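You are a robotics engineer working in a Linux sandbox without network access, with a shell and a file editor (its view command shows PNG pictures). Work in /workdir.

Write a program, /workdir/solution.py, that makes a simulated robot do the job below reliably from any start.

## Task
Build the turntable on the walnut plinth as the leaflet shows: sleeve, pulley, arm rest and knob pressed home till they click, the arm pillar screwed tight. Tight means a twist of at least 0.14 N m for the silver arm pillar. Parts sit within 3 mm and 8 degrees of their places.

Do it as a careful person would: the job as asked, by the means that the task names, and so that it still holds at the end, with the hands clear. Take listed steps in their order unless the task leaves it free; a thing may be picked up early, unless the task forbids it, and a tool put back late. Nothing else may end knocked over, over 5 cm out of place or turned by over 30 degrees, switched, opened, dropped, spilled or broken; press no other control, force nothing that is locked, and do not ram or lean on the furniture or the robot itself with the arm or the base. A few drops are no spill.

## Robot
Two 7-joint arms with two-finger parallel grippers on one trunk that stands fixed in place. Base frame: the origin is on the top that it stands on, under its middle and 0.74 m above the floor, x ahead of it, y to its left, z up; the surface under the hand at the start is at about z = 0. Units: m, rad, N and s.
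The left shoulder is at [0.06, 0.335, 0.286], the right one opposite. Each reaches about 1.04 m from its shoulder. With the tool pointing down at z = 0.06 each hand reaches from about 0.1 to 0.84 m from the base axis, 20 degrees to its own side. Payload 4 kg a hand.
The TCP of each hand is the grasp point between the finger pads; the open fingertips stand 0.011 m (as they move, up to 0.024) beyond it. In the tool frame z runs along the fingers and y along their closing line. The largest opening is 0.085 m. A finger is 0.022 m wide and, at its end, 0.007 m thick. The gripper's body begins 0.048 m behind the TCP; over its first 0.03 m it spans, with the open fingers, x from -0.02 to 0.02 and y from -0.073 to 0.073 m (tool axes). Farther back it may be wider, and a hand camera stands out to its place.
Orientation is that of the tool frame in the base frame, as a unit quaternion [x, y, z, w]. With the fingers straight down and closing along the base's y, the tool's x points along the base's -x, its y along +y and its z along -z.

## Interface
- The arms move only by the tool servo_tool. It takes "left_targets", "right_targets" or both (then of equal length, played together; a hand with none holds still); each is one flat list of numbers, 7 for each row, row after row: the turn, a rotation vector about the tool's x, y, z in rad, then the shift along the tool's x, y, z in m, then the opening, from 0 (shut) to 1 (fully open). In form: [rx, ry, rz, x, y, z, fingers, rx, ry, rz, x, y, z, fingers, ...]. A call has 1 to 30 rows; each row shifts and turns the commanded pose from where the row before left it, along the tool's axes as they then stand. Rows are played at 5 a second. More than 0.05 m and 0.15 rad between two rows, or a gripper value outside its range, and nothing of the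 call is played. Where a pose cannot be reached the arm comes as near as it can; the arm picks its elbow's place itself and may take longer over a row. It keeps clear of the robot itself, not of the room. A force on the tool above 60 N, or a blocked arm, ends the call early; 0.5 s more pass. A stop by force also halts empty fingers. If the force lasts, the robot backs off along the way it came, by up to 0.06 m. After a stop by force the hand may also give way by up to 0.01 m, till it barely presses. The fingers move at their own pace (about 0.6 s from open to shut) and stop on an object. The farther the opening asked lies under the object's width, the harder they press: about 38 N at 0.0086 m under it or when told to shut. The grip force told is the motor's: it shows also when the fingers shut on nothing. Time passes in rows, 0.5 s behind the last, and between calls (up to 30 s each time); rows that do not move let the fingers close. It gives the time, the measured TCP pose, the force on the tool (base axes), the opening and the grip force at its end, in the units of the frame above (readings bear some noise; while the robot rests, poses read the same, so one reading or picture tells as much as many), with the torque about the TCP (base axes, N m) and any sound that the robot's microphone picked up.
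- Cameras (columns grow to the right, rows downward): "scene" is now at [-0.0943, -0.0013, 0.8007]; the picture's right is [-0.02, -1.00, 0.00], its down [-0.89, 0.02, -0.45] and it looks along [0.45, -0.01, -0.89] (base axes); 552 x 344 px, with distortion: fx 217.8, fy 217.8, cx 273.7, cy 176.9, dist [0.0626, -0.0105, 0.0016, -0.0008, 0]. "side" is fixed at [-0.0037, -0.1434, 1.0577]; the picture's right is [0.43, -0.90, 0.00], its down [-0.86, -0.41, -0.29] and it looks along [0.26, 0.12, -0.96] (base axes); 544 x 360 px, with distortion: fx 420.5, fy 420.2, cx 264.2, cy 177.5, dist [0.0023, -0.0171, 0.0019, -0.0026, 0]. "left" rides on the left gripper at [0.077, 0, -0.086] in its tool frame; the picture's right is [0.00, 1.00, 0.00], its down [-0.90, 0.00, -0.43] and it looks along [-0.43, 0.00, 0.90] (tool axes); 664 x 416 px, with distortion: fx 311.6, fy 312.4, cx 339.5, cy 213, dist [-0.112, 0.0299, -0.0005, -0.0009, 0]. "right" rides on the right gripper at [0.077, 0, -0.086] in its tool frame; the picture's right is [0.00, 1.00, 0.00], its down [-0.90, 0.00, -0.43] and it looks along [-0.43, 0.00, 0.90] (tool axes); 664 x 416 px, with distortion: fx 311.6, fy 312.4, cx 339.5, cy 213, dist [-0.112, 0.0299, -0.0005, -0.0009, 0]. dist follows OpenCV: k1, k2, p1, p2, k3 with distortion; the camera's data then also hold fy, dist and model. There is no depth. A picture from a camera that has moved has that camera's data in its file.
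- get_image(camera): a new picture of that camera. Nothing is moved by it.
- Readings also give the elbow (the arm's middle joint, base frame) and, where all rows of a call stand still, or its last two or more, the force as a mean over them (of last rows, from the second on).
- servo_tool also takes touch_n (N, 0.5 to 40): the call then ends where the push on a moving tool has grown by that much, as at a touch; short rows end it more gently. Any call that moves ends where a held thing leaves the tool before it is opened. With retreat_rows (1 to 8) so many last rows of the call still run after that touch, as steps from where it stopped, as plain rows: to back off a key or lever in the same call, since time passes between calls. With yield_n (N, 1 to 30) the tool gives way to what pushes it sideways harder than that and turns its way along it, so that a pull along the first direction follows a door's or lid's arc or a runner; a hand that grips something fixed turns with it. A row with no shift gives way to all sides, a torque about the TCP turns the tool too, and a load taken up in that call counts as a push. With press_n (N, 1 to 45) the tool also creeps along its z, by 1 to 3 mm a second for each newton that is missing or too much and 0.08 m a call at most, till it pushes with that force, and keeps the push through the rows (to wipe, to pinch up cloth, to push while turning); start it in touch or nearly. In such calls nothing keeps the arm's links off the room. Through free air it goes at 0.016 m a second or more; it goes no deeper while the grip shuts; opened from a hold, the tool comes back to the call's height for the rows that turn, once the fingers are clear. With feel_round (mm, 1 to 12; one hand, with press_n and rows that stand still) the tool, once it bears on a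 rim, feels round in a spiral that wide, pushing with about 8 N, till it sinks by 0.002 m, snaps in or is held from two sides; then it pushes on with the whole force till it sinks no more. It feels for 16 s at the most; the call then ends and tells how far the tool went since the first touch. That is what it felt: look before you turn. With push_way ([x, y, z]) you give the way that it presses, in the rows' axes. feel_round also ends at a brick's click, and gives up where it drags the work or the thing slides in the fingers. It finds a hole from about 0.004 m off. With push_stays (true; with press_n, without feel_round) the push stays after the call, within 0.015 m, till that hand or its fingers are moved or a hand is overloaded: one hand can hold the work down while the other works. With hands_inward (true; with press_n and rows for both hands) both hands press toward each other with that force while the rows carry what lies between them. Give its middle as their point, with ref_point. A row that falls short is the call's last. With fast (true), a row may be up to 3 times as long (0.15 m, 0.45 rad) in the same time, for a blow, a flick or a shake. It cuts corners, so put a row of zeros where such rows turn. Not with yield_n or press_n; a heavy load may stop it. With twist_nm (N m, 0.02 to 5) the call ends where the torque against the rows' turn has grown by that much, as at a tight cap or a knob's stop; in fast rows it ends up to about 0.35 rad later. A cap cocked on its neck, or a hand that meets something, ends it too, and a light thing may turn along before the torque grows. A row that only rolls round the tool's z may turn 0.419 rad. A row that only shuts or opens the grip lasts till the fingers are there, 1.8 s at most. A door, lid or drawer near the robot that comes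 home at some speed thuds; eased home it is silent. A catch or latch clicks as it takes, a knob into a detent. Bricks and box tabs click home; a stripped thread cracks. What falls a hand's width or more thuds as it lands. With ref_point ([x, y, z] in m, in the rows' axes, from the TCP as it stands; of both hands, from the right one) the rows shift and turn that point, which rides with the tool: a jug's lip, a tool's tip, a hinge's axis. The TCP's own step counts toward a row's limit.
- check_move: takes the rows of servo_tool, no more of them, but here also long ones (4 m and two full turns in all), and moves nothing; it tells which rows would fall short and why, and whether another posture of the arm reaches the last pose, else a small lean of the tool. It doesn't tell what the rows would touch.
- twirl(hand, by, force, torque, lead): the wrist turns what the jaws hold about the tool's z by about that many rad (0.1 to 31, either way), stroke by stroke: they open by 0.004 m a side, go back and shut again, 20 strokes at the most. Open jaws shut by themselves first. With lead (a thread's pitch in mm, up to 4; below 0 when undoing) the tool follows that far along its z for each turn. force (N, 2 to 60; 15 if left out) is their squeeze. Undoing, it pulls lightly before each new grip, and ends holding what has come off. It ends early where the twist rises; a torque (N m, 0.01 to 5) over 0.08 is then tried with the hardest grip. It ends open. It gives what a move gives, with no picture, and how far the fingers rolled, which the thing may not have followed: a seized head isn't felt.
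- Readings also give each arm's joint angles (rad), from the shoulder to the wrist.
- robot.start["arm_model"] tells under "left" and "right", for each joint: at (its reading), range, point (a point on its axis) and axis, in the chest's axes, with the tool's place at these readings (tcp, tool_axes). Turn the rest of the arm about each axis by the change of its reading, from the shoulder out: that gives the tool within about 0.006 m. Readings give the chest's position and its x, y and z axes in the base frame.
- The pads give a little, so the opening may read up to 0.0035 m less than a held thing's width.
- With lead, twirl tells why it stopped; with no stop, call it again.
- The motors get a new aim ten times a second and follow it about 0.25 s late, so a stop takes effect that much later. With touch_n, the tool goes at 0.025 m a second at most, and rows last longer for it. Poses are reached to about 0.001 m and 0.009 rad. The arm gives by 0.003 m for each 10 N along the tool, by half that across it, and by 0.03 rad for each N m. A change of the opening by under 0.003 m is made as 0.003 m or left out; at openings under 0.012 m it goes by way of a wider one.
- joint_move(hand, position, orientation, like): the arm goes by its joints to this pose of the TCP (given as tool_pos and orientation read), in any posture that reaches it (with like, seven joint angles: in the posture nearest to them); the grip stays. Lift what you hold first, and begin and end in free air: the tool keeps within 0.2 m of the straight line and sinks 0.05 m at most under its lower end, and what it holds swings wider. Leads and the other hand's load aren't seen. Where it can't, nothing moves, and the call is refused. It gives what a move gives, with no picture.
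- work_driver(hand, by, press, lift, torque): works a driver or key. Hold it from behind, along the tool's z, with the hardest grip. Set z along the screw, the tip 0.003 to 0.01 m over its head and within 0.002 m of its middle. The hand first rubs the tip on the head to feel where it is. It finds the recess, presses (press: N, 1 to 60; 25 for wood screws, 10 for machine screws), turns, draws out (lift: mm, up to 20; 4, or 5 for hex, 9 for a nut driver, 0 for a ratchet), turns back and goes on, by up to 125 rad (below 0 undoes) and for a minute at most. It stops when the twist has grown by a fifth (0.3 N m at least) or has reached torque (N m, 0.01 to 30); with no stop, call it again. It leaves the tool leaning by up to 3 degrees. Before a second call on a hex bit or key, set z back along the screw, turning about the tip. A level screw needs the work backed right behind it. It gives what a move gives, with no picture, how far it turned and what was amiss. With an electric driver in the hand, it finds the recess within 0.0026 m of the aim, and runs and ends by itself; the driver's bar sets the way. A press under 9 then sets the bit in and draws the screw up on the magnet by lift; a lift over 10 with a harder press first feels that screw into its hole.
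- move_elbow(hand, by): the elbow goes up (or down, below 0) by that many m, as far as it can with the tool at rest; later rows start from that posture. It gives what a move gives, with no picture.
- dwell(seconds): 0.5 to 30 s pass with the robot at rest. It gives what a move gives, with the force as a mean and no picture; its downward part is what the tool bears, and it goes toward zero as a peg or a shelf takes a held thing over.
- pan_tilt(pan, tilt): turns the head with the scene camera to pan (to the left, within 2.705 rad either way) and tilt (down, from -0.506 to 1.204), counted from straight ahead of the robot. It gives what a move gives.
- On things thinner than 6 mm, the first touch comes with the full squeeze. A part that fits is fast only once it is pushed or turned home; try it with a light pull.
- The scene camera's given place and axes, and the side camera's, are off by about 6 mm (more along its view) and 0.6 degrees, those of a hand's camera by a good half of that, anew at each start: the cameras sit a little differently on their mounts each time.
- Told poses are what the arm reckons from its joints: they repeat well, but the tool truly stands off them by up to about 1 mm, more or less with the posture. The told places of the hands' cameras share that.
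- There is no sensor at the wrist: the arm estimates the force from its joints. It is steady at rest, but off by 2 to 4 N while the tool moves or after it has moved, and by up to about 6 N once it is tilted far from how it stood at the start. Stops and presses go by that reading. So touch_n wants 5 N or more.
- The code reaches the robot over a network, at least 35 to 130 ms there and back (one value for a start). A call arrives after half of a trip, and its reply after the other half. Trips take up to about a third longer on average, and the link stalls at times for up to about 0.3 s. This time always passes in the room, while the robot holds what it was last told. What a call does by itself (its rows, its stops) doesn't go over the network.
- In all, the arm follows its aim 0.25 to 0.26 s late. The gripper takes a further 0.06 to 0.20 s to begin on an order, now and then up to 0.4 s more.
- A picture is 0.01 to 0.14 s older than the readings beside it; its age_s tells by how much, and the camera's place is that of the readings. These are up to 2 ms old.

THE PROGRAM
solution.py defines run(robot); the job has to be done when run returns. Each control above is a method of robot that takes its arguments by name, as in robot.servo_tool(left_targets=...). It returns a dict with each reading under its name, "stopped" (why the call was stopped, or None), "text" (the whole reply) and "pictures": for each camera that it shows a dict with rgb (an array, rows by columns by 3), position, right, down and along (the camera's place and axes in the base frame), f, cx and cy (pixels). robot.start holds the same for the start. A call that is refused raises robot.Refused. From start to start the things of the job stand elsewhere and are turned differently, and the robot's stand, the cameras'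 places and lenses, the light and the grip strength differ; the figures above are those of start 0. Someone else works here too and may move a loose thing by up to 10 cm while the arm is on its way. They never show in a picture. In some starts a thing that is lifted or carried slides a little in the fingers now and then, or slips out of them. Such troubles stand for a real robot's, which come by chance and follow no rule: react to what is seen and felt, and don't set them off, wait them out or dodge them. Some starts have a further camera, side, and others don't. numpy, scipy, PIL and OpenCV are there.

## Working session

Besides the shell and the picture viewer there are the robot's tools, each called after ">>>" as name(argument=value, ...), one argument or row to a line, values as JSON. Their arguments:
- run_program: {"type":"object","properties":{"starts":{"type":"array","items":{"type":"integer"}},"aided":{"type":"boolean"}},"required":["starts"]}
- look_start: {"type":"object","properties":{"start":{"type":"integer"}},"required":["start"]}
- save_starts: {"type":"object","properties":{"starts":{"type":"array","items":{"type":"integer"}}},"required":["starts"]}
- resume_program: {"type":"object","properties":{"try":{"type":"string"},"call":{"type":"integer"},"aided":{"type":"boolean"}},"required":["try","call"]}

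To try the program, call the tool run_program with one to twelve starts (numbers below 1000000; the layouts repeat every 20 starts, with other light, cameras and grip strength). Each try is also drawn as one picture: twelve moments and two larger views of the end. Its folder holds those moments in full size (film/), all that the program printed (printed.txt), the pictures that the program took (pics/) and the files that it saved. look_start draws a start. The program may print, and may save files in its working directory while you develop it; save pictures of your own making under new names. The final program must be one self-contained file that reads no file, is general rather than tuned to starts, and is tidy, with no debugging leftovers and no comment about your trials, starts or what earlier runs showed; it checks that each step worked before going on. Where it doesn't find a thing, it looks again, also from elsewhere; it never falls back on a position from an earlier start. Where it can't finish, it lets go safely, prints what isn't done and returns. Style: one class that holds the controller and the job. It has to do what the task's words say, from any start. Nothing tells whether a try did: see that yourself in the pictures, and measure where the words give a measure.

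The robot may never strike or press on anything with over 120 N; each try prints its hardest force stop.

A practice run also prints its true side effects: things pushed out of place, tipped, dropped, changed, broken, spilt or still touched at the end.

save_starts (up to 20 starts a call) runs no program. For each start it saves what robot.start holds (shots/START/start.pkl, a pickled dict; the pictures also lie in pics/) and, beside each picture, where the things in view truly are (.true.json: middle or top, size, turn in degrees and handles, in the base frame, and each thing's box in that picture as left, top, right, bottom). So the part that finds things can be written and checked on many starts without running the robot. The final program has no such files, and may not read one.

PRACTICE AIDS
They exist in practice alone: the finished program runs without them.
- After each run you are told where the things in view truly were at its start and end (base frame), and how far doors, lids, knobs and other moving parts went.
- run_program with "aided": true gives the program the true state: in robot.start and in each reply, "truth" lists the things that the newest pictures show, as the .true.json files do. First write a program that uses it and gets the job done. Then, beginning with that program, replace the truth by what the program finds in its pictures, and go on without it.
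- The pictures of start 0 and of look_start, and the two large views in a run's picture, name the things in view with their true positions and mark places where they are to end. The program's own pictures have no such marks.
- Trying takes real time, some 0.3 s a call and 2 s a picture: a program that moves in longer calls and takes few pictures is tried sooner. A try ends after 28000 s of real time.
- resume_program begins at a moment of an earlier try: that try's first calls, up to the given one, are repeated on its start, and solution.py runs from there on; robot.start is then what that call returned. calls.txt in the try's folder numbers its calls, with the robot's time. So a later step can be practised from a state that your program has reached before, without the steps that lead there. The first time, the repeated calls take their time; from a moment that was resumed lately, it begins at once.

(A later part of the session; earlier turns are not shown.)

>>> run_program(
  starts=[140,143,147,148,154,142],
)

```text
start 140: the program ran to its end; ended at 867 s after 572 calls; force stops 0; side effects: none; picture: runs/040_start140/film.png
truly, at the start (base frame, m): walnut plinth middle [0.347, 0.08, 0.042], turned -90.0 degrees; rubber idler wheel middle [0.363, -0.302, 0.015], turned -78.0 degrees; brass counterweight middle [0.086, -0.139, 0.006], turned -73.0 degrees; yellow singles adapter middle [0.422, -0.188, 0.014], turned -131.0 degrees; black record weight middle [0.546, -0.18, 0.014], turned -45.0 degrees; cream drive hub middle [0.46, -0.289, 0.046], turned -136.0 degrees; spoked platter middle [0.335, 0.38, 0.022], turned -90.0 degrees; tonearm middle [0.349, -0.115, 0.033], turned -90.0 degrees; brass bearing sleeve middle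 [0.178, 0.029, 0.014], turned 92.0 degrees; brass motor pulley middle [0.273, -0.292, 0.017], turned -88.0 degrees; black arm rest middle [0.239, -0.376, 0.008], turned 38.0 degrees; teal speed knob middle [0.146, -0.106, 0.009], turned -118.0 degrees; silver arm pillar middle [0.3, -0.24, 0.033], turned -90.0 degrees; turntable project board middle [0.335, 0.08, 0.017], turned -90.0 degrees; turntable leaflet middle [0.613, 0.087, 0.133], turned -92.0 degrees; yellow t-shirt middle [0.384, -0.45, 0.035], its own corners (two of the hem, then the upper outer ends) [[0.303, -0.445, 0.002], [0.379, -0.427, 0.001], [0.4, -0.548, 0.001], [0.323, -0.377, 0.003]], the middle of its top edge [0.476, -0.503, 0.002], 17% lying open
truly, at the end (base frame, m): walnut plinth middle [0.347, 0.08, 0.042], turned -90.0 degrees; rubber idler wheel middle [0.382, 0.143, 0.068], turned -33.0 degrees; brass counterweight middle [0.434, -0.033, 0.098], turned -29.0 degrees; yellow singles adapter middle [0.355, 0.107, 0.095], turned -117.0 degrees; black record weight middle [0.356, 0.108, 0.114], turned -29.0 degrees; cream drive hub middle [0.355, 0.107, 0.077], turned -92.0 degrees; spoked platter middle [0.356, 0.107, 0.085], turned -90.0 degrees; tonearm middle [0.349, -0.032, 0.097], turned -91.0 degrees; brass bearing sleeve middle [0.355, 0.107, 0.049], turned 122.0 degrees; brass motor pulley middle [0.398, 0.164, 0.062], turned 160.0 degrees; black arm rest middle [0.317, -0.032, 0.07], turned 90.0 degrees; teal speed knob middle [0.267, 0.2, 0.06], turned -73.0 degrees; silver arm pillar middle [0.405, -0.032, 0.075], turned -74.0 degrees; yellow t-shirt middle [0.384, -0.45, 0.035], its own corners (two of the hem, then the upper outer ends) [[0.303, -0.445, 0.002], [0.379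, -0.427, 0.001], [0.4, -0.548, 0.001], [0.323, -0.377, 0.003]], the middle of its top edge [0.476, -0.503, 0.002], 17% lying open; green shorts middle [0.364, 0.614, 0.033], its own corners (two of the hem, then the upper outer ends) [[0.354, 0.568, 0.001], [0.484, 0.577, 0.001], [0.483, 0.682, 0.006], [0.334, 0.707, 0.002]], the middle of its top edge [0.44, 0.634, 0.001], 18% lying open
truly, parts that move: filament printer bed slides from 0 (shut) to 130 (open) mm: 0 at the start, 0 to 0 on the way, 0 at the end
The turntable is built.

start 143: the program ran to its end; ended at 1243 s after 767 calls; force stops 0; side effects: none; picture: runs/040_start143/film.png
truly, at the start (base frame, m): walnut plinth middle [0.347, 0.08, 0.042], turned -90.0 degrees; rubber idler wheel middle [0.221, -0.348, 0.012], turned 55.0 degrees; brass counterweight middle [0.268, -0.197, 0.015], turned 107.0 degrees; yellow singles adapter middle [0.519, -0.155, 0.005], turned -87.0 degrees; black record weight middle [0.37, -0.305, 0.023], turned -90.0 degrees; cream drive hub middle [0.355, -0.238, 0.046], turned 80.0 degrees; spoked platter middle [0.335, 0.38, 0.022], turned -90.0 degrees; tonearm middle [0.349, -0.115, 0.033], turned -90.0 degrees; brass bearing sleeve middle [0.157, -0.141, 0.014], turned -115.0 degrees; brass motor pulley middle [0.164, -0.334, 0.008], turned -76.0 degrees; black arm rest middle [0.433, -0.314, 0.017], turned -106.0 degrees; teal speed knob middle [0.221, -0.127, 0.018], turned -160.0 degrees; silver arm pillar middle [0.3, -0.24, 0.033], turned -90.0 degrees; yellow t-shirt middle [0.384, -0.45, 0.035], its own corners (two of the hem, then the upper outer ends) [[0.303, -0.445, 0.002], [0.379, -0.427, 0.001], [0.4, -0.548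, 0.001], [0.323, -0.377, 0.003]], the middle of its top edge [0.476, -0.503, 0.002], 17% lying open; turntable leaflet middle [0.6, 0.111, 0.133], turned -93.0 degrees; turntable project board middle [0.335, 0.08, 0.017], turned -90.0 degrees
truly, at the end (base frame, m): walnut plinth middle [0.347, 0.08, 0.042], turned -90.0 degrees; rubber idler wheel middle [0.382, 0.143, 0.068], turned 26.0 degrees; brass counterweight middle [0.434, -0.033, 0.098], turned 135.0 degrees; yellow singles adapter middle [0.355, 0.108, 0.095], turned -71.0 degrees; black record weight middle [0.355, 0.108, 0.114], turned -48.0 degrees; cream drive hub middle [0.355, 0.107, 0.077], turned 45.0 degrees; spoked platter middle [0.355, 0.108, 0.085], turned -85.0 degrees; tonearm middle [0.349, -0.032, 0.097], turned -91.0 degrees; brass bearing sleeve middle [0.355, 0.107, 0.049], turned -69.0 degrees; brass motor pulley middle [0.398, 0.164, 0.062], turned 164.0 degrees; black arm rest middle [0.317, -0.032, 0.07], turned 90.0 degrees; teal speed knob middle [0.267, 0.2, 0.06], turned -84.0 degrees; silver arm pillar middle [0.405, -0.032, 0.075], turned -75.0 degrees; yellow t-shirt middle [0.384, -0.45, 0.035], its own corners (two of the hem, then the upper outer ends) [[0.303, -0.445, 0.002], [0.379, -0.427, 0.001], [0.4, -0.548, 0.001], [0.323, -0.377, 0.003]], the middle of its top edge [0.476, -0.503, 0.002], 17% lying open; green shorts middle [0.364, 0.614, 0.033], its own corners (two of the hem, then the upper outer ends) [[0.354, 0.568, 0.001], [0.484, 0.577, 0.001], [0.483, 0.682, 0.006], [0.334, 0.707, 0.002]], the middle of its top edge [0.44, 0.634, 0.001], 18% lying open
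truly, parts that move: filament printer bed slides from 0 (shut) to 130 (open) mm: 0 at the start, 0 to 0 on the way, 0 at the end; filament printer start key slides from 0 (shut) to 3 (open) mm: -0 at the start, -0 to -0 on the way, -0 at the end
Setback: the tonearm slipped out of the fingers.
Setback: the weight slipped out of the fingers.
The turntable is built.

start 147: the program ran to its end; ended at 979 s after 620 calls; force stops 0; side effects: none; picture: runs/040_start147/film.png
truly, at the start (base frame, m): walnut plinth middle [0.356, 0.036, 0.042], turned -88.0 degrees; rubber idler wheel middle [0.242, -0.305, 0.015], turned 148.0 degrees; brass counterweight middle [0.323, -0.209, 0.015], turned 106.0 degrees; yellow singles adapter middle [0.389, -0.283, 0.014], turned -88.0 degrees; black record weight middle [0.359, -0.35, 0.023], turned 165.0 degrees; cream drive hub middle [0.488, -0.255, 0.046], turned -53.0 degrees; spoked platter middle [0.334, 0.336, 0.022], turned -88.0 degrees; tonearm middle [0.364, -0.158, 0.033], turned -88.0 degrees; brass bearing sleeve middle [0.224, -0.199, 0.023], turned -47.0 degrees; brass motor pulley middle [0.237, -0.385, 0.017], turned 108.0 degrees; black arm rest middle [0.467, -0.348, 0.017], turned -51.0 degrees; teal speed knob middle [0.211, 0.03, 0.018], turned -15.0 degrees; silver arm pillar middle [0.319, -0.285, 0.033], turned -88.0 degrees; turntable leaflet middle [0.614, 0.034, 0.133], turned -90.0 degrees; yellow t-shirt middle [0.384, -0.5, 0.035], its own corners (two of the hem, then the upper outer ends) [[0.303, -0.495, 0.002], [0.379, -0.477, 0.001], [0.4, -0.598, 0.001], [0.323, -0.427, 0.003]], the middle of its top edge [0.476, -0.553, 0.002], 17% lying open; turntable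 project board middle [0.344, 0.036, 0.017], turned -88.0 degrees
truly, at the end (base frame, m): walnut plinth middle [0.356, 0.036, 0.042], turned -88.0 degrees; rubber idler wheel middle [0.388, 0.1, 0.068], turned -151.0 degrees; brass counterweight middle [0.445, -0.073, 0.098], turned 124.0 degrees; yellow singles adapter middle [0.364, 0.064, 0.095], turned -71.0 degrees; black record weight middle [0.363, 0.063, 0.114], turned -163.0 degrees; cream drive hub middle [0.363, 0.063, 0.077], turned -36.0 degrees; spoked platter middle [0.364, 0.064, 0.085], turned -88.0 degrees; tonearm middle [0.361, -0.075, 0.097], turned -89.0 degrees; brass bearing sleeve middle [0.363, 0.064, 0.049], turned -16.0 degrees; brass motor pulley middle [0.404, 0.122, 0.062], turned 52.0 degrees; black arm rest middle [0.329, -0.077, 0.07], turned 92.0 degrees; teal speed knob middle [0.272, 0.154, 0.06], turned -28.0 degrees; silver arm pillar middle [0.417, -0.074, 0.075], turned -71.0 degrees; green shorts middle [0.364, 0.564, 0.033], its own corners (two of the hem, then the upper outer ends) [[0.354, 0.518, 0.001], [0.484, 0.527, 0.001], [0.483, 0.632, 0.006], [0.334, 0.657, 0.002]], the middle of its top edge [0.44, 0.584, 0.001], 18% lying open; yellow t-shirt middle [0.384, -0.5, 0.035], its own corners (two of the hem, then the upper outer ends) [[0.303, -0.495, 0.002], [0.379, -0.477, 0.001], [0.4, -0.598, 0.001], [0.323, -0.427, 0.003]], the middle of its top edge [0.476, -0.553, 0.002], 17% lying open
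truly, parts that move: filament printer bed slides from 0 (shut) to 130 (open) mm: 0 at the start, 0 to 0 on the way, 0 at the end
Setback: the tonearm slipped out of the fingers.
The turntable is built.

start 148: the program ran to its end; ended at 1172 s after 762 calls; force stops 0; side effects: none; picture: runs/040_start148/film.png
truly, at the start (base frame, m): walnut plinth middle [0.347, 0.08, 0.042], turned -90.0 degrees; rubber idler wheel middle [0.177, -0.436, 0.006], turned -173.0 degrees; brass counterweight middle [0.201, -0.123, 0.015], turned 31.0 degrees; yellow singles adapter middle [0.421, -0.309, 0.014], turned 177.0 degrees; black record weight middle [0.645, -0.168, 0.014], turned 125.0 degrees; cream drive hub middle [0.382, -0.23, 0.038], turned -25.0 degrees; spoked platter middle [0.335, 0.38, 0.022], turned -90.0 degrees; tonearm middle [0.349, -0.115, 0.033], turned -90.0 degrees; brass bearing sleeve middle [0.209, 0.046, 0.023], turned 125.0 degrees; brass motor pulley middle [0.258, -0.263, 0.017], turned 77.0 degrees; black arm rest middle [0.469, -0.168, 0.017], turned -60.0 degrees; teal speed knob middle [0.329, -0.185, 0.018], turned 39.0 degrees; silver arm pillar middle [0.3, -0.24, 0.033], turned -90.0 degrees; turntable leaflet middle [0.595, 0.094, 0.133], turned -91.0 degrees; yellow t-shirt middle [0.384, -0.45, 0.035], its own corners (two of the hem, then the upper outer ends) [[0.303, -0.445, 0.002], [0.379, -0.427, 0.001], [0.4, -0.548, 0.001], [0.323, -0.377, 0.003]], the middle of its top edge [0.476, -0.503, 0.002], 17% lying open; turntable project board middle [0.335, 0.08, 0.017], turned -90.0 degrees
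truly, at the end (base frame, m): walnut plinth middle [0.347, 0.08, 0.042], turned -90.0 degrees; rubber idler wheel middle [0.382, 0.143, 0.068], turned -60.0 degrees; brass counterweight middle [0.434, -0.033, 0.098], turned 59.0 degrees; yellow singles adapter middle [0.356, 0.107, 0.095], turned -125.0 degrees; black record weight middle [0.355, 0.107, 0.114], turned 170.0 degrees; cream drive hub middle [0.356, 0.107, 0.077], turned 176.0 degrees; spoked platter middle [0.356, 0.107, 0.085], turned -90.0 degrees; tonearm middle [0.349, -0.032, 0.097], turned -91.0 degrees; brass bearing sleeve middle [0.355, 0.107, 0.049], turned 113.0 degrees; brass motor pulley middle [0.398, 0.164, 0.062], turned -124.0 degrees; black arm rest middle [0.317, -0.032, 0.07], turned 90.0 degrees; teal speed knob middle [0.267, 0.2, 0.06], turned 69.0 degrees; silver arm pillar middle [0.405, -0.032, 0.075], turned -74.0 degrees; yellow t-shirt middle [0.384, -0.45, 0.035], its own corners (two of the hem, then the upper outer ends) [[0.303, -0.445, 0.002], [0.379, -0.427, 0.001], [0.4, -0.548, 0.001], [0.323, -0.377, 0.003]], the middle of its top edge [0.476, -0.503, 0.002], 17% lying open; green shorts middle [0.364, 0.614, 0.033], its own corners (two of the hem, then the upper outer ends) [[0.354, 0.568, 0.001], [0.484, 0.577, 0.001], [0.483, 0.682, 0.006], [0.334, 0.707, 0.002]], the middle of its top edge [0.44, 0.634, 0.001], 18% lying open
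truly, parts that move: filament printer bed slides from 0 (shut) to 130 (open) mm: 0 at the start, 0 to 0 on the way, 0 at the end
Setback: the jaws did not get the idler.
Setback: the idler slipped out of the fingers.
Setback: the rest slipped out of the fingers.
Setback: the platter slipped out of the fingers.
The turntable is built.

start 154: the program ran to its end; ended at 998 s after 623 calls; force stops 0; side effects: none; picture: runs/040_start154/film.png
truly, at the start (base frame, m): walnut plinth middle [0.347, -0.07, 0.042], turned -90.0 degrees; brass counterweight middle [0.081, -0.211, 0.006], turned -158.0 degrees; yellow singles adapter middle [0.474, -0.454, 0.014], turned -105.0 degrees; black record weight middle [0.37, -0.455, 0.023], turned -90.0 degrees; cream drive hub middle [0.466, -0.34, 0.046], turned -157.0 degrees; spoked platter middle [0.335, 0.23, 0.022], turned -90.0 degrees; tonearm middle [0.349, -0.265, 0.033], turned -90.0 degrees; brass bearing sleeve middle [0.16, -0.218, 0.014], turned 154.0 degrees; brass motor pulley middle [0.204, -0.394, 0.017], turned -141.0 degrees; black arm rest middle [0.271, -0.47, 0.017], turned -74.0 degrees; teal speed knob middle [0.279, -0.328, 0.018], turned 25.0 degrees; silver arm pillar middle [0.3, -0.39, 0.033], turned -90.0 degrees; turntable leaflet middle [0.606, -0.046, 0.133], turned -93.0 degrees; yellow t-shirt middle [0.384, -0.6, 0.035], its own corners (two of the hem, then the upper outer ends) [[0.303, -0.595, 0.002], [0.379, -0.577, 0.001], [0.4, -0.698, 0.001], [0.323, -0.527, 0.003]], the middle of its top edge [0.476, -0.653, 0.002], 17% lying open; ten millimeter bolt middle [0.813, -0.051, 0.088], turned 70.0 degrees; turntable project board middle [0.335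, -0.07, 0.017], turned -90.0 degrees
truly, at the end (base frame, m): walnut plinth middle [0.347, -0.07, 0.042], turned -90.0 degrees; rubber idler wheel middle [0.382, -0.008, 0.068], turned 52.0 degrees; brass counterweight middle [0.434, -0.181, 0.098], turned -157.0 degrees; yellow singles adapter middle [0.355, -0.043, 0.095], turned -45.0 degrees; black record weight middle [0.355, -0.043, 0.114], turned -30.0 degrees; cream drive hub middle [0.355, -0.043, 0.077], turned -112.0 degrees; spoked platter middle [0.355, -0.043, 0.085], turned -90.0 degrees; tonearm middle [0.349, -0.182, 0.097], turned -90.0 degrees; brass bearing sleeve middle [0.355, -0.043, 0.049], turned -176.0 degrees; brass motor pulley middle [0.398, 0.014, 0.062], turned -152.0 degrees; black arm rest middle [0.317, -0.182, 0.07], turned -90.0 degrees; teal speed knob middle [0.267, 0.05, 0.06], turned 42.0 degrees; silver arm pillar middle [0.405, -0.182, 0.075], turned -60.0 degrees; yellow t-shirt middle [0.384, -0.6, 0.035], its own corners (two of the hem, then the upper outer ends) [[0.303, -0.595, 0.002], [0.379, -0.577, 0.001], [0.4, -0.698, 0.001], [0.323, -0.527, 0.003]], the middle of its top edge [0.476, -0.653, 0.002], 17% lying open; green shorts middle [0.364, 0.464, 0.033], its own corners (two of the hem, then the upper outer ends) [[0.354, 0.418, 0.001], [0.484, 0.427, 0.001], [0.483, 0.532, 0.006], [0.334, 0.557, 0.002]], the middle of its top edge [0.44, 0.484, 0.001], 18% lying open
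truly, parts that move: filament printer start key slides from 0 (shut) to 3 (open) mm: -0 at the start, -0 to -0 on the way, -0 at the end; filament printer bed slides from 0 (shut) to 130 (open) mm: 0 at the start, 0 to 0 on the way, 0 at the end
The turntable is built.

start 142: the program ran to its end; ended at 849 s after 572 calls; force stops 0; side effects: none; picture: runs/040_start142/film.png
truly, at the start (base frame, m): walnut plinth middle [0.347, 0.23, 0.042], turned -90.0 degrees; rubber idler wheel middle [0.212, -0.107, 0.015], turned -16.0 degrees; brass counterweight middle [0.217, 0.045, 0.015], turned 160.0 degrees; yellow singles adapter middle [0.107, -0.243, 0.005], turned -23.0 degrees; black record weight middle [0.538, -0.052, 0.014], turned 115.0 degrees; cream drive hub middle [0.501, -0.141, 0.037], turned 171.0 degrees; spoked platter middle [0.335, 0.53, 0.022], turned -90.0 degrees; tonearm middle [0.349, 0.035, 0.033], turned -90.0 degrees; brass bearing sleeve middle [0.233, -0.071, 0.021], turned -42.0 degrees; brass motor pulley middle [0.203, -0.163, 0.017], turned 61.0 degrees; black arm rest middle [0.171, -0.152, 0.008], turned -168.0 degrees; teal speed knob middle [0.05, 0.09, 0.009], turned 166.0 degrees; silver arm pillar middle [0.3, -0.09, 0.033], turned -90.0 degrees; turntable leaflet middle [0.59, 0.219, 0.133], turned -90.0 degrees; turntable project board middle [0.335, 0.23, 0.017], turned -90.0 degrees; yellow t-shirt middle [0.384, -0.3, 0.035], its own corners (two of the hem, then the upper outer ends) [[0.303, -0.295, 0.002], [0.379, -0.277, 0.001], [0.4, -0.398, 0.001], [0.323, -0.227, 0.003]], the middle of its top edge [0.476, -0.353, 0.002], 17% lying open
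truly, at the end (base frame, m): walnut plinth middle [0.347, 0.23, 0.042], turned -90.0 degrees; rubber idler wheel middle [0.382, 0.293, 0.068], turned 44.0 degrees; brass counterweight middle [0.434, 0.117, 0.098], turned -140.0 degrees; yellow singles adapter middle [0.356, 0.257, 0.095], turned -8.0 degrees; black record weight middle [0.356, 0.257, 0.114], turned 146.0 degrees; cream drive hub middle [0.355, 0.257, 0.077], turned -144.0 degrees; spoked platter middle [0.356, 0.258, 0.085], turned -90.0 degrees; tonearm middle [0.349, 0.119, 0.097], turned -91.0 degrees; brass bearing sleeve middle [0.355, 0.257, 0.049], turned -105.0 degrees; brass motor pulley middle [0.398, 0.314, 0.062], turned 155.0 degrees; black arm rest middle [0.317, 0.118, 0.07], turned -90.0 degrees; teal speed knob middle [0.267, 0.35, 0.06], turned 62.0 degrees; silver arm pillar middle [0.405, 0.118, 0.075], turned -49.0 degrees; yellow t-shirt middle [0.384, -0.3, 0.035], its own corners (two of the hem, then the upper outer ends) [[0.303, -0.295, 0.002], [0.379, -0.277, 0.001], [0.4, -0.398, 0.001], [0.323, -0.227, 0.003]], the middle of its top edge [0.476, -0.353, 0.002], 17% lying open; green shorts middle [0.364, 0.764, 0.033], its own corners (two of the hem, then the upper outer ends) [[0.354, 0.718, 0.001], [0.484, 0.727, 0.001], [0.483, 0.832, 0.006], [0.334, 0.857, 0.002]], the middle of its top edge [0.44, 0.784, 0.001], 18% lying open
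truly, parts that move: filament printer bed slides from 0 (shut) to 130 (open) mm: 0 at the start, 0 to 0 on the way, 0 at the end
The turntable is built.
```

```bash
cd /workdir && cmp solution.py final_v2.py && echo same; ls runs | tail -8
```

```text
same
039_start138
039_start139
040_start140
040_start142
040_start143
040_start147
040_start148
040_start154
```

>>> run_program(
  starts=[141,145,149,150,151,155],
)

```text
start 141: the program ran to its end; ended at 1183 s after 704 calls; force stops 0; side effects: none; picture: runs/041_start141/film.png
truly, at the start (base frame, m): walnut plinth middle [0.297, -0.02, 0.042], turned -90.0 degrees; rubber idler wheel middle [0.025, -0.447, 0.006], turned -13.0 degrees; brass counterweight middle [0.313, -0.259, 0.015], turned -43.0 degrees; yellow singles adapter middle [0.395, -0.228, 0.014], turned -33.0 degrees; black record weight middle [0.32, -0.405, 0.023], turned -90.0 degrees; cream drive hub middle [0.45, -0.341, 0.037], turned -141.0 degrees; spoked platter middle [0.285, 0.28, 0.022], turned -90.0 degrees; tonearm middle [0.299, -0.215, 0.033], turned -90.0 degrees; brass bearing sleeve middle [0.155, -0.311, 0.023], turned 100.0 degrees; brass motor pulley middle [0.373, -0.429, 0.017], turned -114.0 degrees; black arm rest middle [0.163, -0.46, 0.011], turned -3.0 degrees; teal speed knob middle [0.125, -0.206, 0.012], turned 93.0 degrees; silver arm pillar middle [0.25, -0.34, 0.033], turned -90.0 degrees; turntable leaflet middle [0.544, -0.007, 0.133], turned -91.0 degrees; turntable project board middle [0.285, -0.02, 0.017], turned -90.0 degrees; yellow t-shirt middle [0.334, -0.55, 0.035], its own corners (two of the hem, then the upper outer ends) [[0.253, -0.545, 0.002], [0.329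, -0.527, 0.001], [0.35, -0.648, 0.001], [0.273, -0.477, 0.003]], the middle of its top edge [0.426, -0.603, 0.002], 17% lying open
truly, at the end (base frame, m): walnut plinth middle [0.297, -0.02, 0.042], turned -90.0 degrees; rubber idler wheel middle [0.332, 0.042, 0.068], turned 136.0 degrees; brass counterweight middle [0.384, -0.133, 0.098], turned -27.0 degrees; yellow singles adapter middle [0.305, 0.007, 0.095], turned -33.0 degrees; black record weight middle [0.306, 0.006, 0.114], turned -104.0 degrees; cream drive hub middle [0.305, 0.007, 0.077], turned -69.0 degrees; spoked platter middle [0.306, 0.007, 0.085], turned -90.0 degrees; tonearm middle [0.299, -0.132, 0.097], turned -91.0 degrees; brass bearing sleeve middle [0.305, 0.007, 0.049], turned 71.0 degrees; brass motor pulley middle [0.348, 0.064, 0.062], turned -30.0 degrees; black arm rest middle [0.267, -0.132, 0.07], turned 90.0 degrees; teal speed knob middle [0.217, 0.1, 0.06], turned 106.0 degrees; silver arm pillar middle [0.355, -0.132, 0.075], turned -76.0 degrees; green shorts middle [0.314, 0.514, 0.033], its own corners (two of the hem, then the upper outer ends) [[0.304, 0.468, 0.001], [0.434, 0.477, 0.001], [0.433, 0.582, 0.006], [0.284, 0.607, 0.002]], the middle of its top edge [0.39, 0.534, 0.001], 18% lying open; yellow t-shirt middle [0.334, -0.55, 0.035], its own corners (two of the hem, then the upper outer ends) [[0.253, -0.545, 0.002], [0.329, -0.527, 0.001], [0.35, -0.648, 0.001], [0.273, -0.477, 0.003]], the middle of its top edge [0.426, -0.603, 0.002], 17% lying open
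truly, parts that move: filament printer bed slides from 0 (shut) to 130 (open) mm: 0 at the start, 0 to 0 on the way, 0 at the end; filament printer power switch slides from 0 (shut) to 14 (open) mm: 0 at the start, 0 to 0 on the way, 0 at the end; filament printer start key slides from 0 (shut) to 3 (open) mm: -0 at the start, -0 to -0 on the way, -0 at the end
Setback: the sleeve does not go in.
Setback: the sleeve does not sit in the fingers as it should.
The turntable is built.

start 145: the program ran to its end; ended at 985 s after 627 calls; force stops 0; side effects: none; picture: runs/041_start145/film.png
truly, at the start (base frame, m): walnut plinth middle [0.347, 0.03, 0.042], turned -90.0 degrees; rubber idler wheel middle [0.158, -0.438, 0.006], turned 36.0 degrees; brass counterweight middle [0.275, -0.226, 0.015], turned -98.0 degrees; yellow singles adapter middle [0.548, -0.233, 0.005], turned -91.0 degrees; black record weight middle [0.456, -0.351, 0.023], turned 8.0 degrees; cream drive hub middle [0.164, -0.339, 0.037], turned 131.0 degrees; spoked platter middle [0.335, 0.33, 0.022], turned -90.0 degrees; tonearm middle [0.349, -0.165, 0.033], turned -90.0 degrees; brass bearing sleeve middle [0.169, -0.17, 0.014], turned -46.0 degrees; brass motor pulley middle [0.274, -0.385, 0.017], turned -21.0 degrees; black arm rest middle [0.293, -0.333, 0.017], turned 50.0 degrees; teal speed knob middle [0.181, -0.232, 0.012], turned -83.0 degrees; silver arm pillar middle [0.3, -0.29, 0.033], turned -90.0 degrees; turntable leaflet middle [0.605, 0.038, 0.133], turned -86.0 degrees; yellow t-shirt middle [0.384, -0.5, 0.035], its own corners (two of the hem, then the upper outer ends) [[0.303, -0.495, 0.002], [0.379, -0.477, 0.001], [0.4, -0.598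, 0.001], [0.323, -0.427, 0.003]], the middle of its top edge [0.476, -0.553, 0.002], 17% lying open; turntable project board middle [0.335, 0.03, 0.017], turned -90.0 degrees
truly, at the end (base frame, m): walnut plinth middle [0.347, 0.03, 0.042], turned -90.0 degrees; rubber idler wheel middle [0.382, 0.093, 0.068], turned 51.0 degrees; brass counterweight middle [0.433, -0.083, 0.098], turned -85.0 degrees; yellow singles adapter middle [0.355, 0.056, 0.095], turned -41.0 degrees; black record weight middle [0.355, 0.056, 0.114], turned 68.0 degrees; cream drive hub middle [0.355, 0.057, 0.077], turned 177.0 degrees; spoked platter middle [0.356, 0.057, 0.085], turned -90.0 degrees; tonearm middle [0.348, -0.082, 0.097], turned -91.0 degrees; brass bearing sleeve middle [0.355, 0.057, 0.049], turned 0.0 degrees; brass motor pulley middle [0.398, 0.114, 0.062], turned 172.0 degrees; black arm rest middle [0.317, -0.082, 0.07], turned 89.0 degrees; teal speed knob middle [0.267, 0.15, 0.06], turned 161.0 degrees; silver arm pillar middle [0.405, -0.082, 0.075], turned -75.0 degrees; green shorts middle [0.364, 0.564, 0.033], its own corners (two of the hem, then the upper outer ends) [[0.354, 0.518, 0.001], [0.484, 0.527, 0.001], [0.483, 0.632, 0.006], [0.334, 0.657, 0.002]], the middle of its top edge [0.44, 0.584, 0.001], 18% lying open; yellow t-shirt middle [0.384, -0.5, 0.035], its own corners (two of the hem, then the upper outer ends) [[0.303, -0.495, 0.002], [0.379, -0.477, 0.001], [0.4, -0.598, 0.001], [0.323, -0.427, 0.003]], the middle of its top edge [0.476, -0.553, 0.002], 17% lying open
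truly, parts that move: filament printer start key slides from 0 (shut) to 3 (open) mm: -0 at the start, -0 to -0 on the way, -0 at the end; filament printer bed slides from 0 (shut) to 130 (open) mm: 0 at the start, 0 to 0 on the way, 0 at the end; filament printer power switch slides from 0 (shut) to 14 (open) mm: 0 at the start, 0 to 0 on the way, 0 at the end; filament dryer power switch slides from 0 (shut) to 14 (open) mm: 0 at the start, 0 to 0 on the way, 0 at the end
The turntable is built.

start 149: the program ran to its end; ended at 1092 s after 678 calls; force stops 0; side effects: none; picture: runs/041_start149/film.png
truly, at the start (base frame, m): walnut plinth middle [0.347, -0.02, 0.042], turned -90.0 degrees; rubber idler wheel middle [0.199, -0.436, 0.015], turned 59.0 degrees; brass counterweight middle [0.209, -0.231, 0.015], turned 130.0 degrees; yellow singles adapter middle [0.296, -0.419, 0.014], turned -133.0 degrees; black record weight middle [0.38, -0.421, 0.023], turned 74.0 degrees; cream drive hub middle [0.488, -0.352, 0.037], turned 82.0 degrees; spoked platter middle [0.335, 0.28, 0.022], turned -90.0 degrees; tonearm middle [0.349, -0.215, 0.033], turned -90.0 degrees; brass bearing sleeve middle [0.199, -0.095, 0.023], turned 78.0 degrees; brass motor pulley middle [0.505, -0.284, 0.008], turned 19.0 degrees; black arm rest middle [0.49, -0.258, 0.013], turned -102.0 degrees; teal speed knob middle [0.14, -0.153, 0.009], turned -148.0 degrees; silver arm pillar middle [0.3, -0.34, 0.033], turned -90.0 degrees; turntable leaflet middle [0.6, -0.012, 0.133], turned -90.0 degrees; yellow t-shirt middle [0.384, -0.55, 0.035], its own corners (two of the hem, then the upper outer ends) [[0.303, -0.545, 0.002], [0.379, -0.527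, 0.001], [0.4, -0.648, 0.001], [0.323, -0.477, 0.003]], the middle of its top edge [0.476, -0.603, 0.002], 17% lying open; ball bearing middle [0.81, -0.12, 0.085], turned 0.0 degrees
truly, at the end (base frame, m): walnut plinth middle [0.347, -0.02, 0.042], turned -90.0 degrees; rubber idler wheel middle [0.382, 0.043, 0.068], turned 60.0 degrees; brass counterweight middle [0.434, -0.132, 0.098], turned 158.0 degrees; yellow singles adapter middle [0.356, 0.007, 0.095], turned -149.0 degrees; black record weight middle [0.356, 0.006, 0.114], turned 134.0 degrees; cream drive hub middle [0.356, 0.007, 0.077], turned 124.0 degrees; spoked platter middle [0.356, 0.007, 0.085], turned -90.0 degrees; tonearm middle [0.349, -0.131, 0.097], turned -90.0 degrees; brass bearing sleeve middle [0.355, 0.007, 0.049], turned 108.0 degrees; brass motor pulley middle [0.398, 0.064, 0.062], turned 14.0 degrees; black arm rest middle [0.317, -0.132, 0.07], turned 90.0 degrees; teal speed knob middle [0.267, 0.1, 0.06], turned -119.0 degrees; silver arm pillar middle [0.405, -0.132, 0.075], turned -105.0 degrees; green shorts middle [0.364, 0.514, 0.033], its own corners (two of the hem, then the upper outer ends) [[0.354, 0.468, 0.001], [0.484, 0.477, 0.001], [0.483, 0.582, 0.006], [0.334, 0.607, 0.002]], the middle of its top edge [0.44, 0.534, 0.001], 18% lying open; yellow t-shirt middle [0.384, -0.55, 0.035], its own corners (two of the hem, then the upper outer ends) [[0.303, -0.545, 0.002], [0.379, -0.527, 0.001], [0.4, -0.648, 0.001], [0.323, -0.477, 0.003]], the middle of its top edge [0.476, -0.603, 0.002], 17% lying open
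truly, parts that move: filament printer start key slides from 0 (shut) to 3 (open) mm: -0 at the start, -0 to -0 on the way, -0 at the end; filament printer power switch slides from 0 (shut) to 14 (open) mm: 0 at the start, 0 to 0 on the way, 0 at the end; dehumidifier power switch slides from 0 (shut) to 14 (open) mm: 0 at the start, 0 to 0 on the way, 0 at the end; filament printer bed slides from 0 (shut) to 130 (open) mm: 0 at the start, 0 to 0 on the way, 0 at the end
The turntable is built.

start 150: the program ran to its end; ended at 1246 s after 802 calls; force stops 0; side effects: none; picture: runs/041_start150/film.png
truly, at the start (base frame, m): walnut plinth middle [0.347, 0.08, 0.042], turned -90.0 degrees; rubber idler wheel middle [0.366, -0.281, 0.015], turned 103.0 degrees; brass counterweight middle [0.207, 0.02, 0.015], turned 34.0 degrees; yellow singles adapter middle [0.178, -0.424, 0.005], turned 97.0 degrees; black record weight middle [0.467, -0.314, 0.023], turned 159.0 degrees; cream drive hub middle [0.427, -0.201, 0.046], turned -40.0 degrees; spoked platter middle [0.335, 0.38, 0.022], turned -90.0 degrees; tonearm middle [0.349, -0.115, 0.033], turned -90.0 degrees; brass bearing sleeve middle [0.169, -0.205, 0.012], turned -144.0 degrees; brass motor pulley middle [0.49, -0.106, 0.008], turned -8.0 degrees; black arm rest middle [0.526, -0.181, 0.008], turned -34.0 degrees; teal speed knob middle [0.177, -0.116, 0.012], turned 99.0 degrees; silver arm pillar middle [0.3, -0.24, 0.033], turned -90.0 degrees; yellow t-shirt middle [0.384, -0.45, 0.035], its own corners (two of the hem, then the upper outer ends) [[0.303, -0.445, 0.002], [0.379, -0.427, 0.001], [0.4, -0.548, 0.001], [0.323, -0.377, 0.003]], the middle of its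 top edge [0.476, -0.503, 0.002], 17% lying open; turntable project board middle [0.335, 0.08, 0.017], turned -90.0 degrees; turntable leaflet middle [0.617, 0.089, 0.133], turned -90.0 degrees
truly, at the end (base frame, m): walnut plinth middle [0.347, 0.08, 0.042], turned -90.0 degrees; rubber idler wheel middle [0.382, 0.143, 0.068], turned 122.0 degrees; brass counterweight middle [0.434, -0.033, 0.098], turned 49.0 degrees; yellow singles adapter middle [0.356, 0.107, 0.095], turned 112.0 degrees; black record weight middle [0.355, 0.107, 0.114], turned -137.0 degrees; cream drive hub middle [0.356, 0.107, 0.077], turned -25.0 degrees; spoked platter middle [0.356, 0.107, 0.085], turned -90.0 degrees; tonearm middle [0.349, -0.031, 0.097], turned -91.0 degrees; brass bearing sleeve middle [0.355, 0.107, 0.049], turned 104.0 degrees; brass motor pulley middle [0.398, 0.164, 0.062], turned 37.0 degrees; black arm rest middle [0.317, -0.032, 0.07], turned 89.0 degrees; teal speed knob middle [0.267, 0.2, 0.06], turned -15.0 degrees; silver arm pillar middle [0.405, -0.032, 0.075], turned -78.0 degrees; yellow t-shirt middle [0.384, -0.45, 0.035], its own corners (two of the hem, then the upper outer ends) [[0.303, -0.445, 0.002], [0.379, -0.427, 0.001], [0.4, -0.548, 0.001], [0.323, -0.377, 0.003]], the middle of its top edge [0.476, -0.503, 0.002], 17% lying open; green shorts middle [0.364, 0.614, 0.033], its own corners (two of the hem, then the upper outer ends) [[0.354, 0.568, 0.001], [0.484, 0.577, 0.001], [0.483, 0.682, 0.006], [0.334, 0.707, 0.002]], the middle of its top edge [0.44, 0.634, 0.001], 18% lying open
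truly, parts that move: filament dryer power switch slides from 0 (shut) to 14 (open) mm: 0 at the start, 0 to 0 on the way, 0 at the end; filament printer power switch slides from 0 (shut) to 14 (open) mm: 0 at the start, 0 to 0 on the way, 0 at the end; filament printer start key slides from 0 (shut) to 3 (open) mm: -0 at the start, -0 to -0 on the way, -0 at the end; filament printer bed slides from 0 (shut) to 130 (open) mm: 0 at the start, 0 to 0 on the way, 0 at the end
The turntable is built.

start 151: the program ran to its end; ended at 1053 s after 640 calls; force stops 0; side effects: none; picture: runs/041_start151/film.png
truly, at the start (base frame, m): walnut plinth middle [0.297, -0.02, 0.042], turned -90.0 degrees; brass counterweight middle [0.32, -0.275, 0.015], turned -90.0 degrees; yellow singles adapter middle [0.408, -0.217, 0.014], turned -168.0 degrees; black record weight middle [0.186, -0.366, 0.023], turned 32.0 degrees; cream drive hub middle [0.473, -0.294, 0.037], turned 117.0 degrees; spoked platter middle [0.285, 0.28, 0.022], turned -90.0 degrees; tonearm middle [0.299, -0.215, 0.033], turned -90.0 degrees; brass bearing sleeve middle [0.107, -0.245, 0.014], turned 42.0 degrees; brass motor pulley middle [0.451, -0.141, 0.008], turned -10.0 degrees; black arm rest middle [0.412, -0.404, 0.017], turned -20.0 degrees; teal speed knob middle [0.276, -0.29, 0.018], turned -80.0 degrees; silver arm pillar middle [0.25, -0.34, 0.033], turned -90.0 degrees; turntable leaflet middle [0.56, -0.007, 0.133], turned -92.0 degrees; yellow t-shirt middle [0.334, -0.55, 0.035], its own corners (two of the hem, then the upper outer ends) [[0.253, -0.545, 0.002], [0.329, -0.527, 0.001], [0.35, -0.648, 0.001], [0.273, -0.477, 0.003]], the middle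 of its top edge [0.426, -0.603, 0.002], 17% lying open; filament dryer power switch middle [0.862, -0.343, 0.1], slid to 0.0 (shut 0.0, open 0.014); filament spool middle [0.848, -0.58, 0.112], turned -90.0 degrees
truly, at the end (base frame, m): walnut plinth middle [0.297, -0.02, 0.042], turned -90.0 degrees; rubber idler wheel middle [0.332, 0.043, 0.068], turned -157.0 degrees; brass counterweight middle [0.385, -0.133, 0.098], turned -75.0 degrees; yellow singles adapter middle [0.305, 0.007, 0.095], turned -168.0 degrees; black record weight middle [0.305, 0.007, 0.114], turned 63.0 degrees; cream drive hub middle [0.305, 0.007, 0.077], turned 161.0 degrees; spoked platter middle [0.305, 0.007, 0.085], turned -90.0 degrees; tonearm middle [0.299, -0.132, 0.097], turned -91.0 degrees; brass bearing sleeve middle [0.305, 0.007, 0.049], turned 71.0 degrees; brass motor pulley middle [0.348, 0.064, 0.062], turned -146.0 degrees; black arm rest middle [0.267, -0.132, 0.07], turned -90.0 degrees; teal speed knob middle [0.217, 0.1, 0.06], turned -65.0 degrees; silver arm pillar middle [0.355, -0.132, 0.075], turned -76.0 degrees; green shorts middle [0.314, 0.514, 0.033], its own corners (two of the hem, then the upper outer ends) [[0.304, 0.468, 0.001], [0.434, 0.477, 0.001], [0.433, 0.582, 0.006], [0.284, 0.607, 0.002]], the middle of its top edge [0.39, 0.534, 0.001], 18% lying open; yellow t-shirt middle [0.334, -0.55, 0.035], its own corners (two of the hem, then the upper outer ends) [[0.253, -0.545, 0.002], [0.329, -0.527, 0.001], [0.35, -0.648, 0.001], [0.273, -0.477, 0.003]], the middle of its top edge [0.426, -0.603, 0.002], 17% lying open
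truly, parts that move: filament dryer power switch slides from 0 (shut) to 14 (open) mm: 0 at the start, 0 to 0 on the way, 0 at the end; filament printer start key slides from 0 (shut) to 3 (open) mm: -0 at the start, -0 to -0 on the way, -0 at the end; filament printer power switch slides from 0 (shut) to 14 (open) mm: 0 at the start, 0 to 0 on the way, 0 at the end; filament printer bed slides from 0 (shut) to 130 (open) mm: 0 at the start, 0 to 0 on the way, 0 at the end
The turntable is built.

start 155: the program ran to its end; ended at 1178 s after 744 calls; force stops 0; side effects: none; picture: runs/041_start155/film.png
truly, at the start (base frame, m): walnut plinth middle [0.347, -0.07, 0.042], turned -90.0 degrees; rubber idler wheel middle [0.396, -0.396, 0.015], turned 117.0 degrees; brass counterweight middle [0.37, -0.325, 0.015], turned -90.0 degrees; yellow singles adapter middle [0.479, -0.32, 0.012], turned -66.0 degrees; cream drive hub middle [0.549, -0.403, 0.023], turned -107.0 degrees; spoked platter middle [0.335, 0.23, 0.022], turned -90.0 degrees; tonearm middle [0.349, -0.265, 0.033], turned -90.0 degrees; brass bearing sleeve middle [0.214, -0.306, 0.023], turned 170.0 degrees; brass motor pulley middle [0.182, -0.384, 0.008], turned 5.0 degrees; black arm rest middle [0.45, -0.474, 0.017], turned -124.0 degrees; teal speed knob middle [0.085, -0.242, 0.009], turned -175.0 degrees; silver arm pillar middle [0.3, -0.39, 0.033], turned -90.0 degrees; turntable leaflet middle [0.598, -0.064, 0.133], turned -91.0 degrees; yellow t-shirt middle [0.384, -0.6, 0.035], its own corners (two of the hem, then the upper outer ends) [[0.303, -0.595, 0.002], [0.379, -0.577, 0.001], [0.4, -0.698, 0.001], [0.323, -0.527, 0.003]], the middle of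 its top edge [0.476, -0.653, 0.002], 17% lying open; turntable project board middle [0.335, -0.07, 0.017], turned -90.0 degrees
truly, at the end (base frame, m): walnut plinth middle [0.347, -0.07, 0.042], turned -90.0 degrees; rubber idler wheel middle [0.382, -0.007, 0.068], turned 177.0 degrees; brass counterweight middle [0.433, -0.182, 0.098], turned -75.0 degrees; yellow singles adapter middle [0.355, -0.043, 0.095], turned -65.0 degrees; black record weight middle [0.355, -0.042, 0.114], turned -3.0 degrees; cream drive hub middle [0.355, -0.043, 0.077], turned 88.0 degrees; spoked platter middle [0.355, -0.042, 0.085], turned -90.0 degrees; tonearm middle [0.349, -0.182, 0.097], turned -90.0 degrees; brass bearing sleeve middle [0.355, -0.043, 0.049], turned -161.0 degrees; brass motor pulley middle [0.398, 0.014, 0.062], turned 139.0 degrees; black arm rest middle [0.317, -0.182, 0.07], turned 90.0 degrees; teal speed knob middle [0.267, 0.05, 0.06], turned 171.0 degrees; silver arm pillar middle [0.405, -0.182, 0.075], turned -154.0 degrees; yellow t-shirt middle [0.384, -0.6, 0.035], its own corners (two of the hem, then the upper outer ends) [[0.303, -0.595, 0.002], [0.379, -0.577, 0.001], [0.4, -0.698, 0.001], [0.323, -0.527, 0.003]], the middle of its top edge [0.476, -0.653, 0.002], 17% lying open; green shorts middle [0.364, 0.464, 0.033], its own corners (two of the hem, then the upper outer ends) [[0.354, 0.418, 0.001], [0.484, 0.427, 0.001], [0.483, 0.532, 0.006], [0.334, 0.557, 0.002]], the middle of its top edge [0.44, 0.484, 0.001], 18% lying open
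truly, parts that move: filament dryer power switch slides from 0 (shut) to 14 (open) mm: 0 at the start, 0 to 0 on the way, 0 at the end; filament printer bed slides from 0 (shut) to 130 (open) mm: 0 at the start, 0 to 0 on the way, 0 at the end
Setback: the pillar slipped out of the fingers.
Setback: the weight is no longer where it was.
Setback: the weight slipped out of the fingers.
The turntable is built.
```

View /workdir/runs/041_start155/film.png

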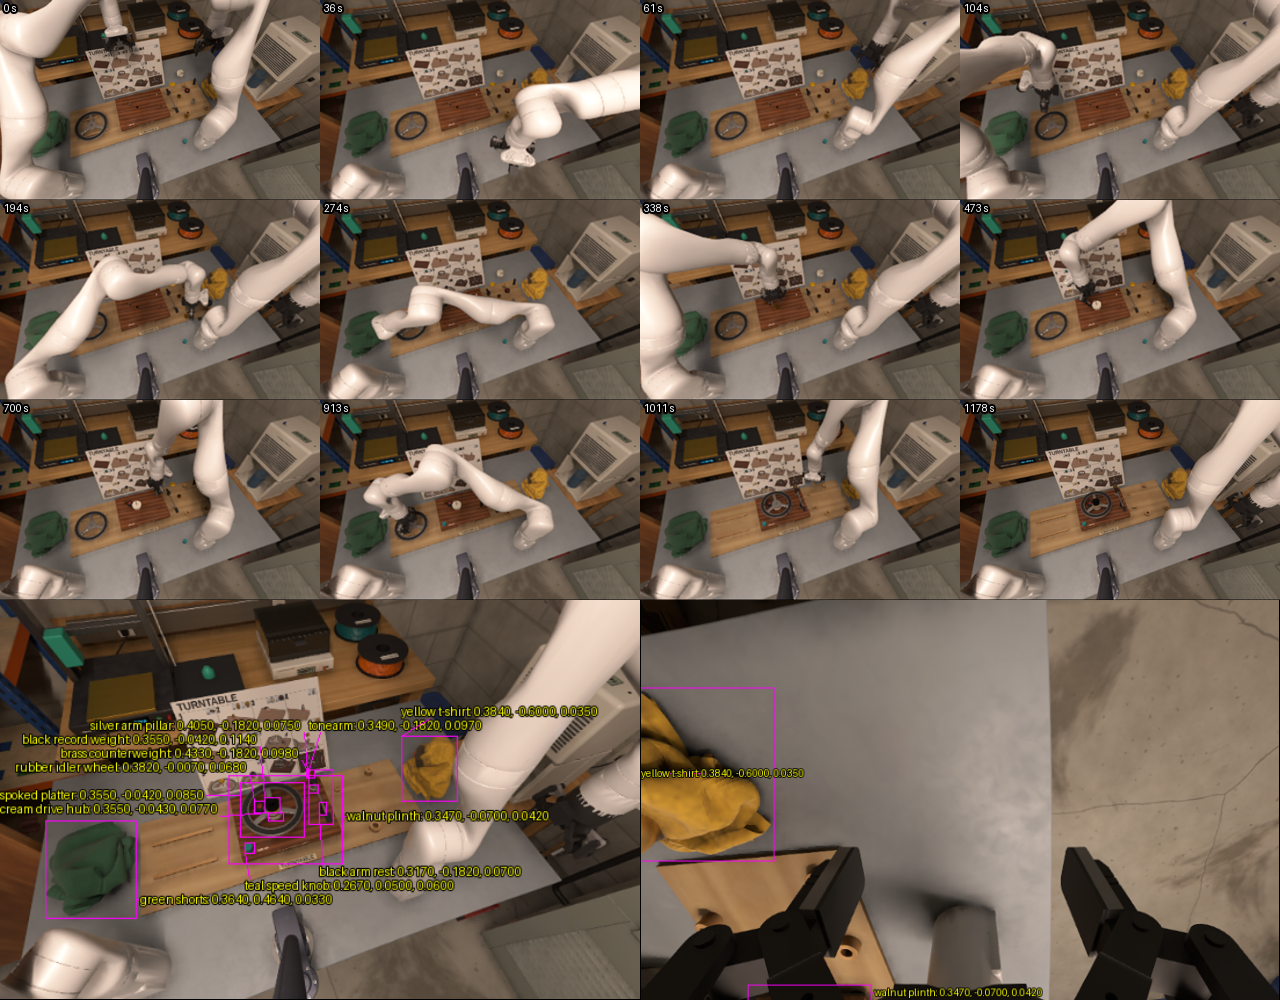

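```bash
cd /workdir && cmp solution.py final_v2.py && cmp solution.py runs/041_start155/solution.py && echo same; for d in runs/040_* runs/041_*; do echo "${d##*/}: $(cat $d/printed.txt | tr '\n' ' ')"; done; grep -c "move_elbow" runs/04[01]_*/calls.txt; sed -n '/def screw/,/^    def [a-z_]*(/p' solution.py; sed -n '/def fasten/,/def verify/p' solution.py; grep -n "^class " solution.py; tail -5 solution.py
```

```text
same
040_start140: The turntable is built. 
040_start142: The turntable is built. 
040_start143: Setback: the tonearm slipped out of the fingers. Setback: the weight slipped out of the fingers. The turntable is built. 
040_start147: Setback: the tonearm slipped out of the fingers. The turntable is built. 
040_start148: Setback: the jaws did not get the idler. Setback: the idler slipped out of the fingers. Setback: the rest slipped out of the fingers. Setback: the platter slipped out of the fingers. The turntable is built. 
040_start154: The turntable is built. 
041_start141: Setback: the sleeve does not go in. Setback: the sleeve does not sit in the fingers as it should. The turntable is built. 
041_start145: The turntable is built. 
041_start149: The turntable is built. 
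041_start150: The turntable is built. 
041_start151: The turntable is built. 
041_start155: Setback: the pillar slipped out of the fingers. Setback: the weight is no longer where it was. Setback: the weight slipped out of the fingers. The turntable is built. 
runs/040_start140/calls.txt:0
runs/040_start142/calls.txt:0
runs/040_start143/calls.txt:0
runs/040_start147/calls.txt:0
runs/040_start148/calls.txt:0
runs/040_start154/calls.txt:0
runs/041_start141/calls.txt:0
runs/041_start145/calls.txt:0
runs/041_start149/calls.txt:0
runs/041_start150/calls.txt:1
runs/041_start151/calls.txt:0
runs/041_start155/calls.txt:0
    def screw(self, hand):
        """Run the held pillar down its stud and tighten it."""
        self.where["pillar"], self.load[hand] = self.seat("pillar"), None
        self.tight = any(self.twirl(hand, 31, SNUG_TWIST) for _ in range(5))
        if self.tight:
            self.twirl(hand, 0.5, FULL_TWIST)
        self.rise(hand, 0.05)
        if not self.tight:
            raise Setback("the pillar does not come tight")

    # ------------------------------------------------------------ keeping track of things

    def forget(self, name):
    def fasten(self, name):
        """Press or screw home a part that sits on its place."""
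        if STEPS[name].fastening == "thread" and not self.tight:
            grips = self.grips(name, self.where[name])
            plan = self.reach_for(name, self.carries([grips], grips, 3, True))
            if not plan:
                raise Setback(f"no hand gets at the {name}")
            self.grip(name, plan)
            self.screw(plan.hand)
        if name == "rest" and not self.clicked():
            self.square_rest()
        if STEPS[name].fastening == "click" and not self.clicked():
            self.press_home(name)

    def verify(self, name):
607:class Setback(Exception):
611:class TurntableBuilder:
            self.stand_clear()


def run(robot):
    TurntableBuilder(robot).build()
```

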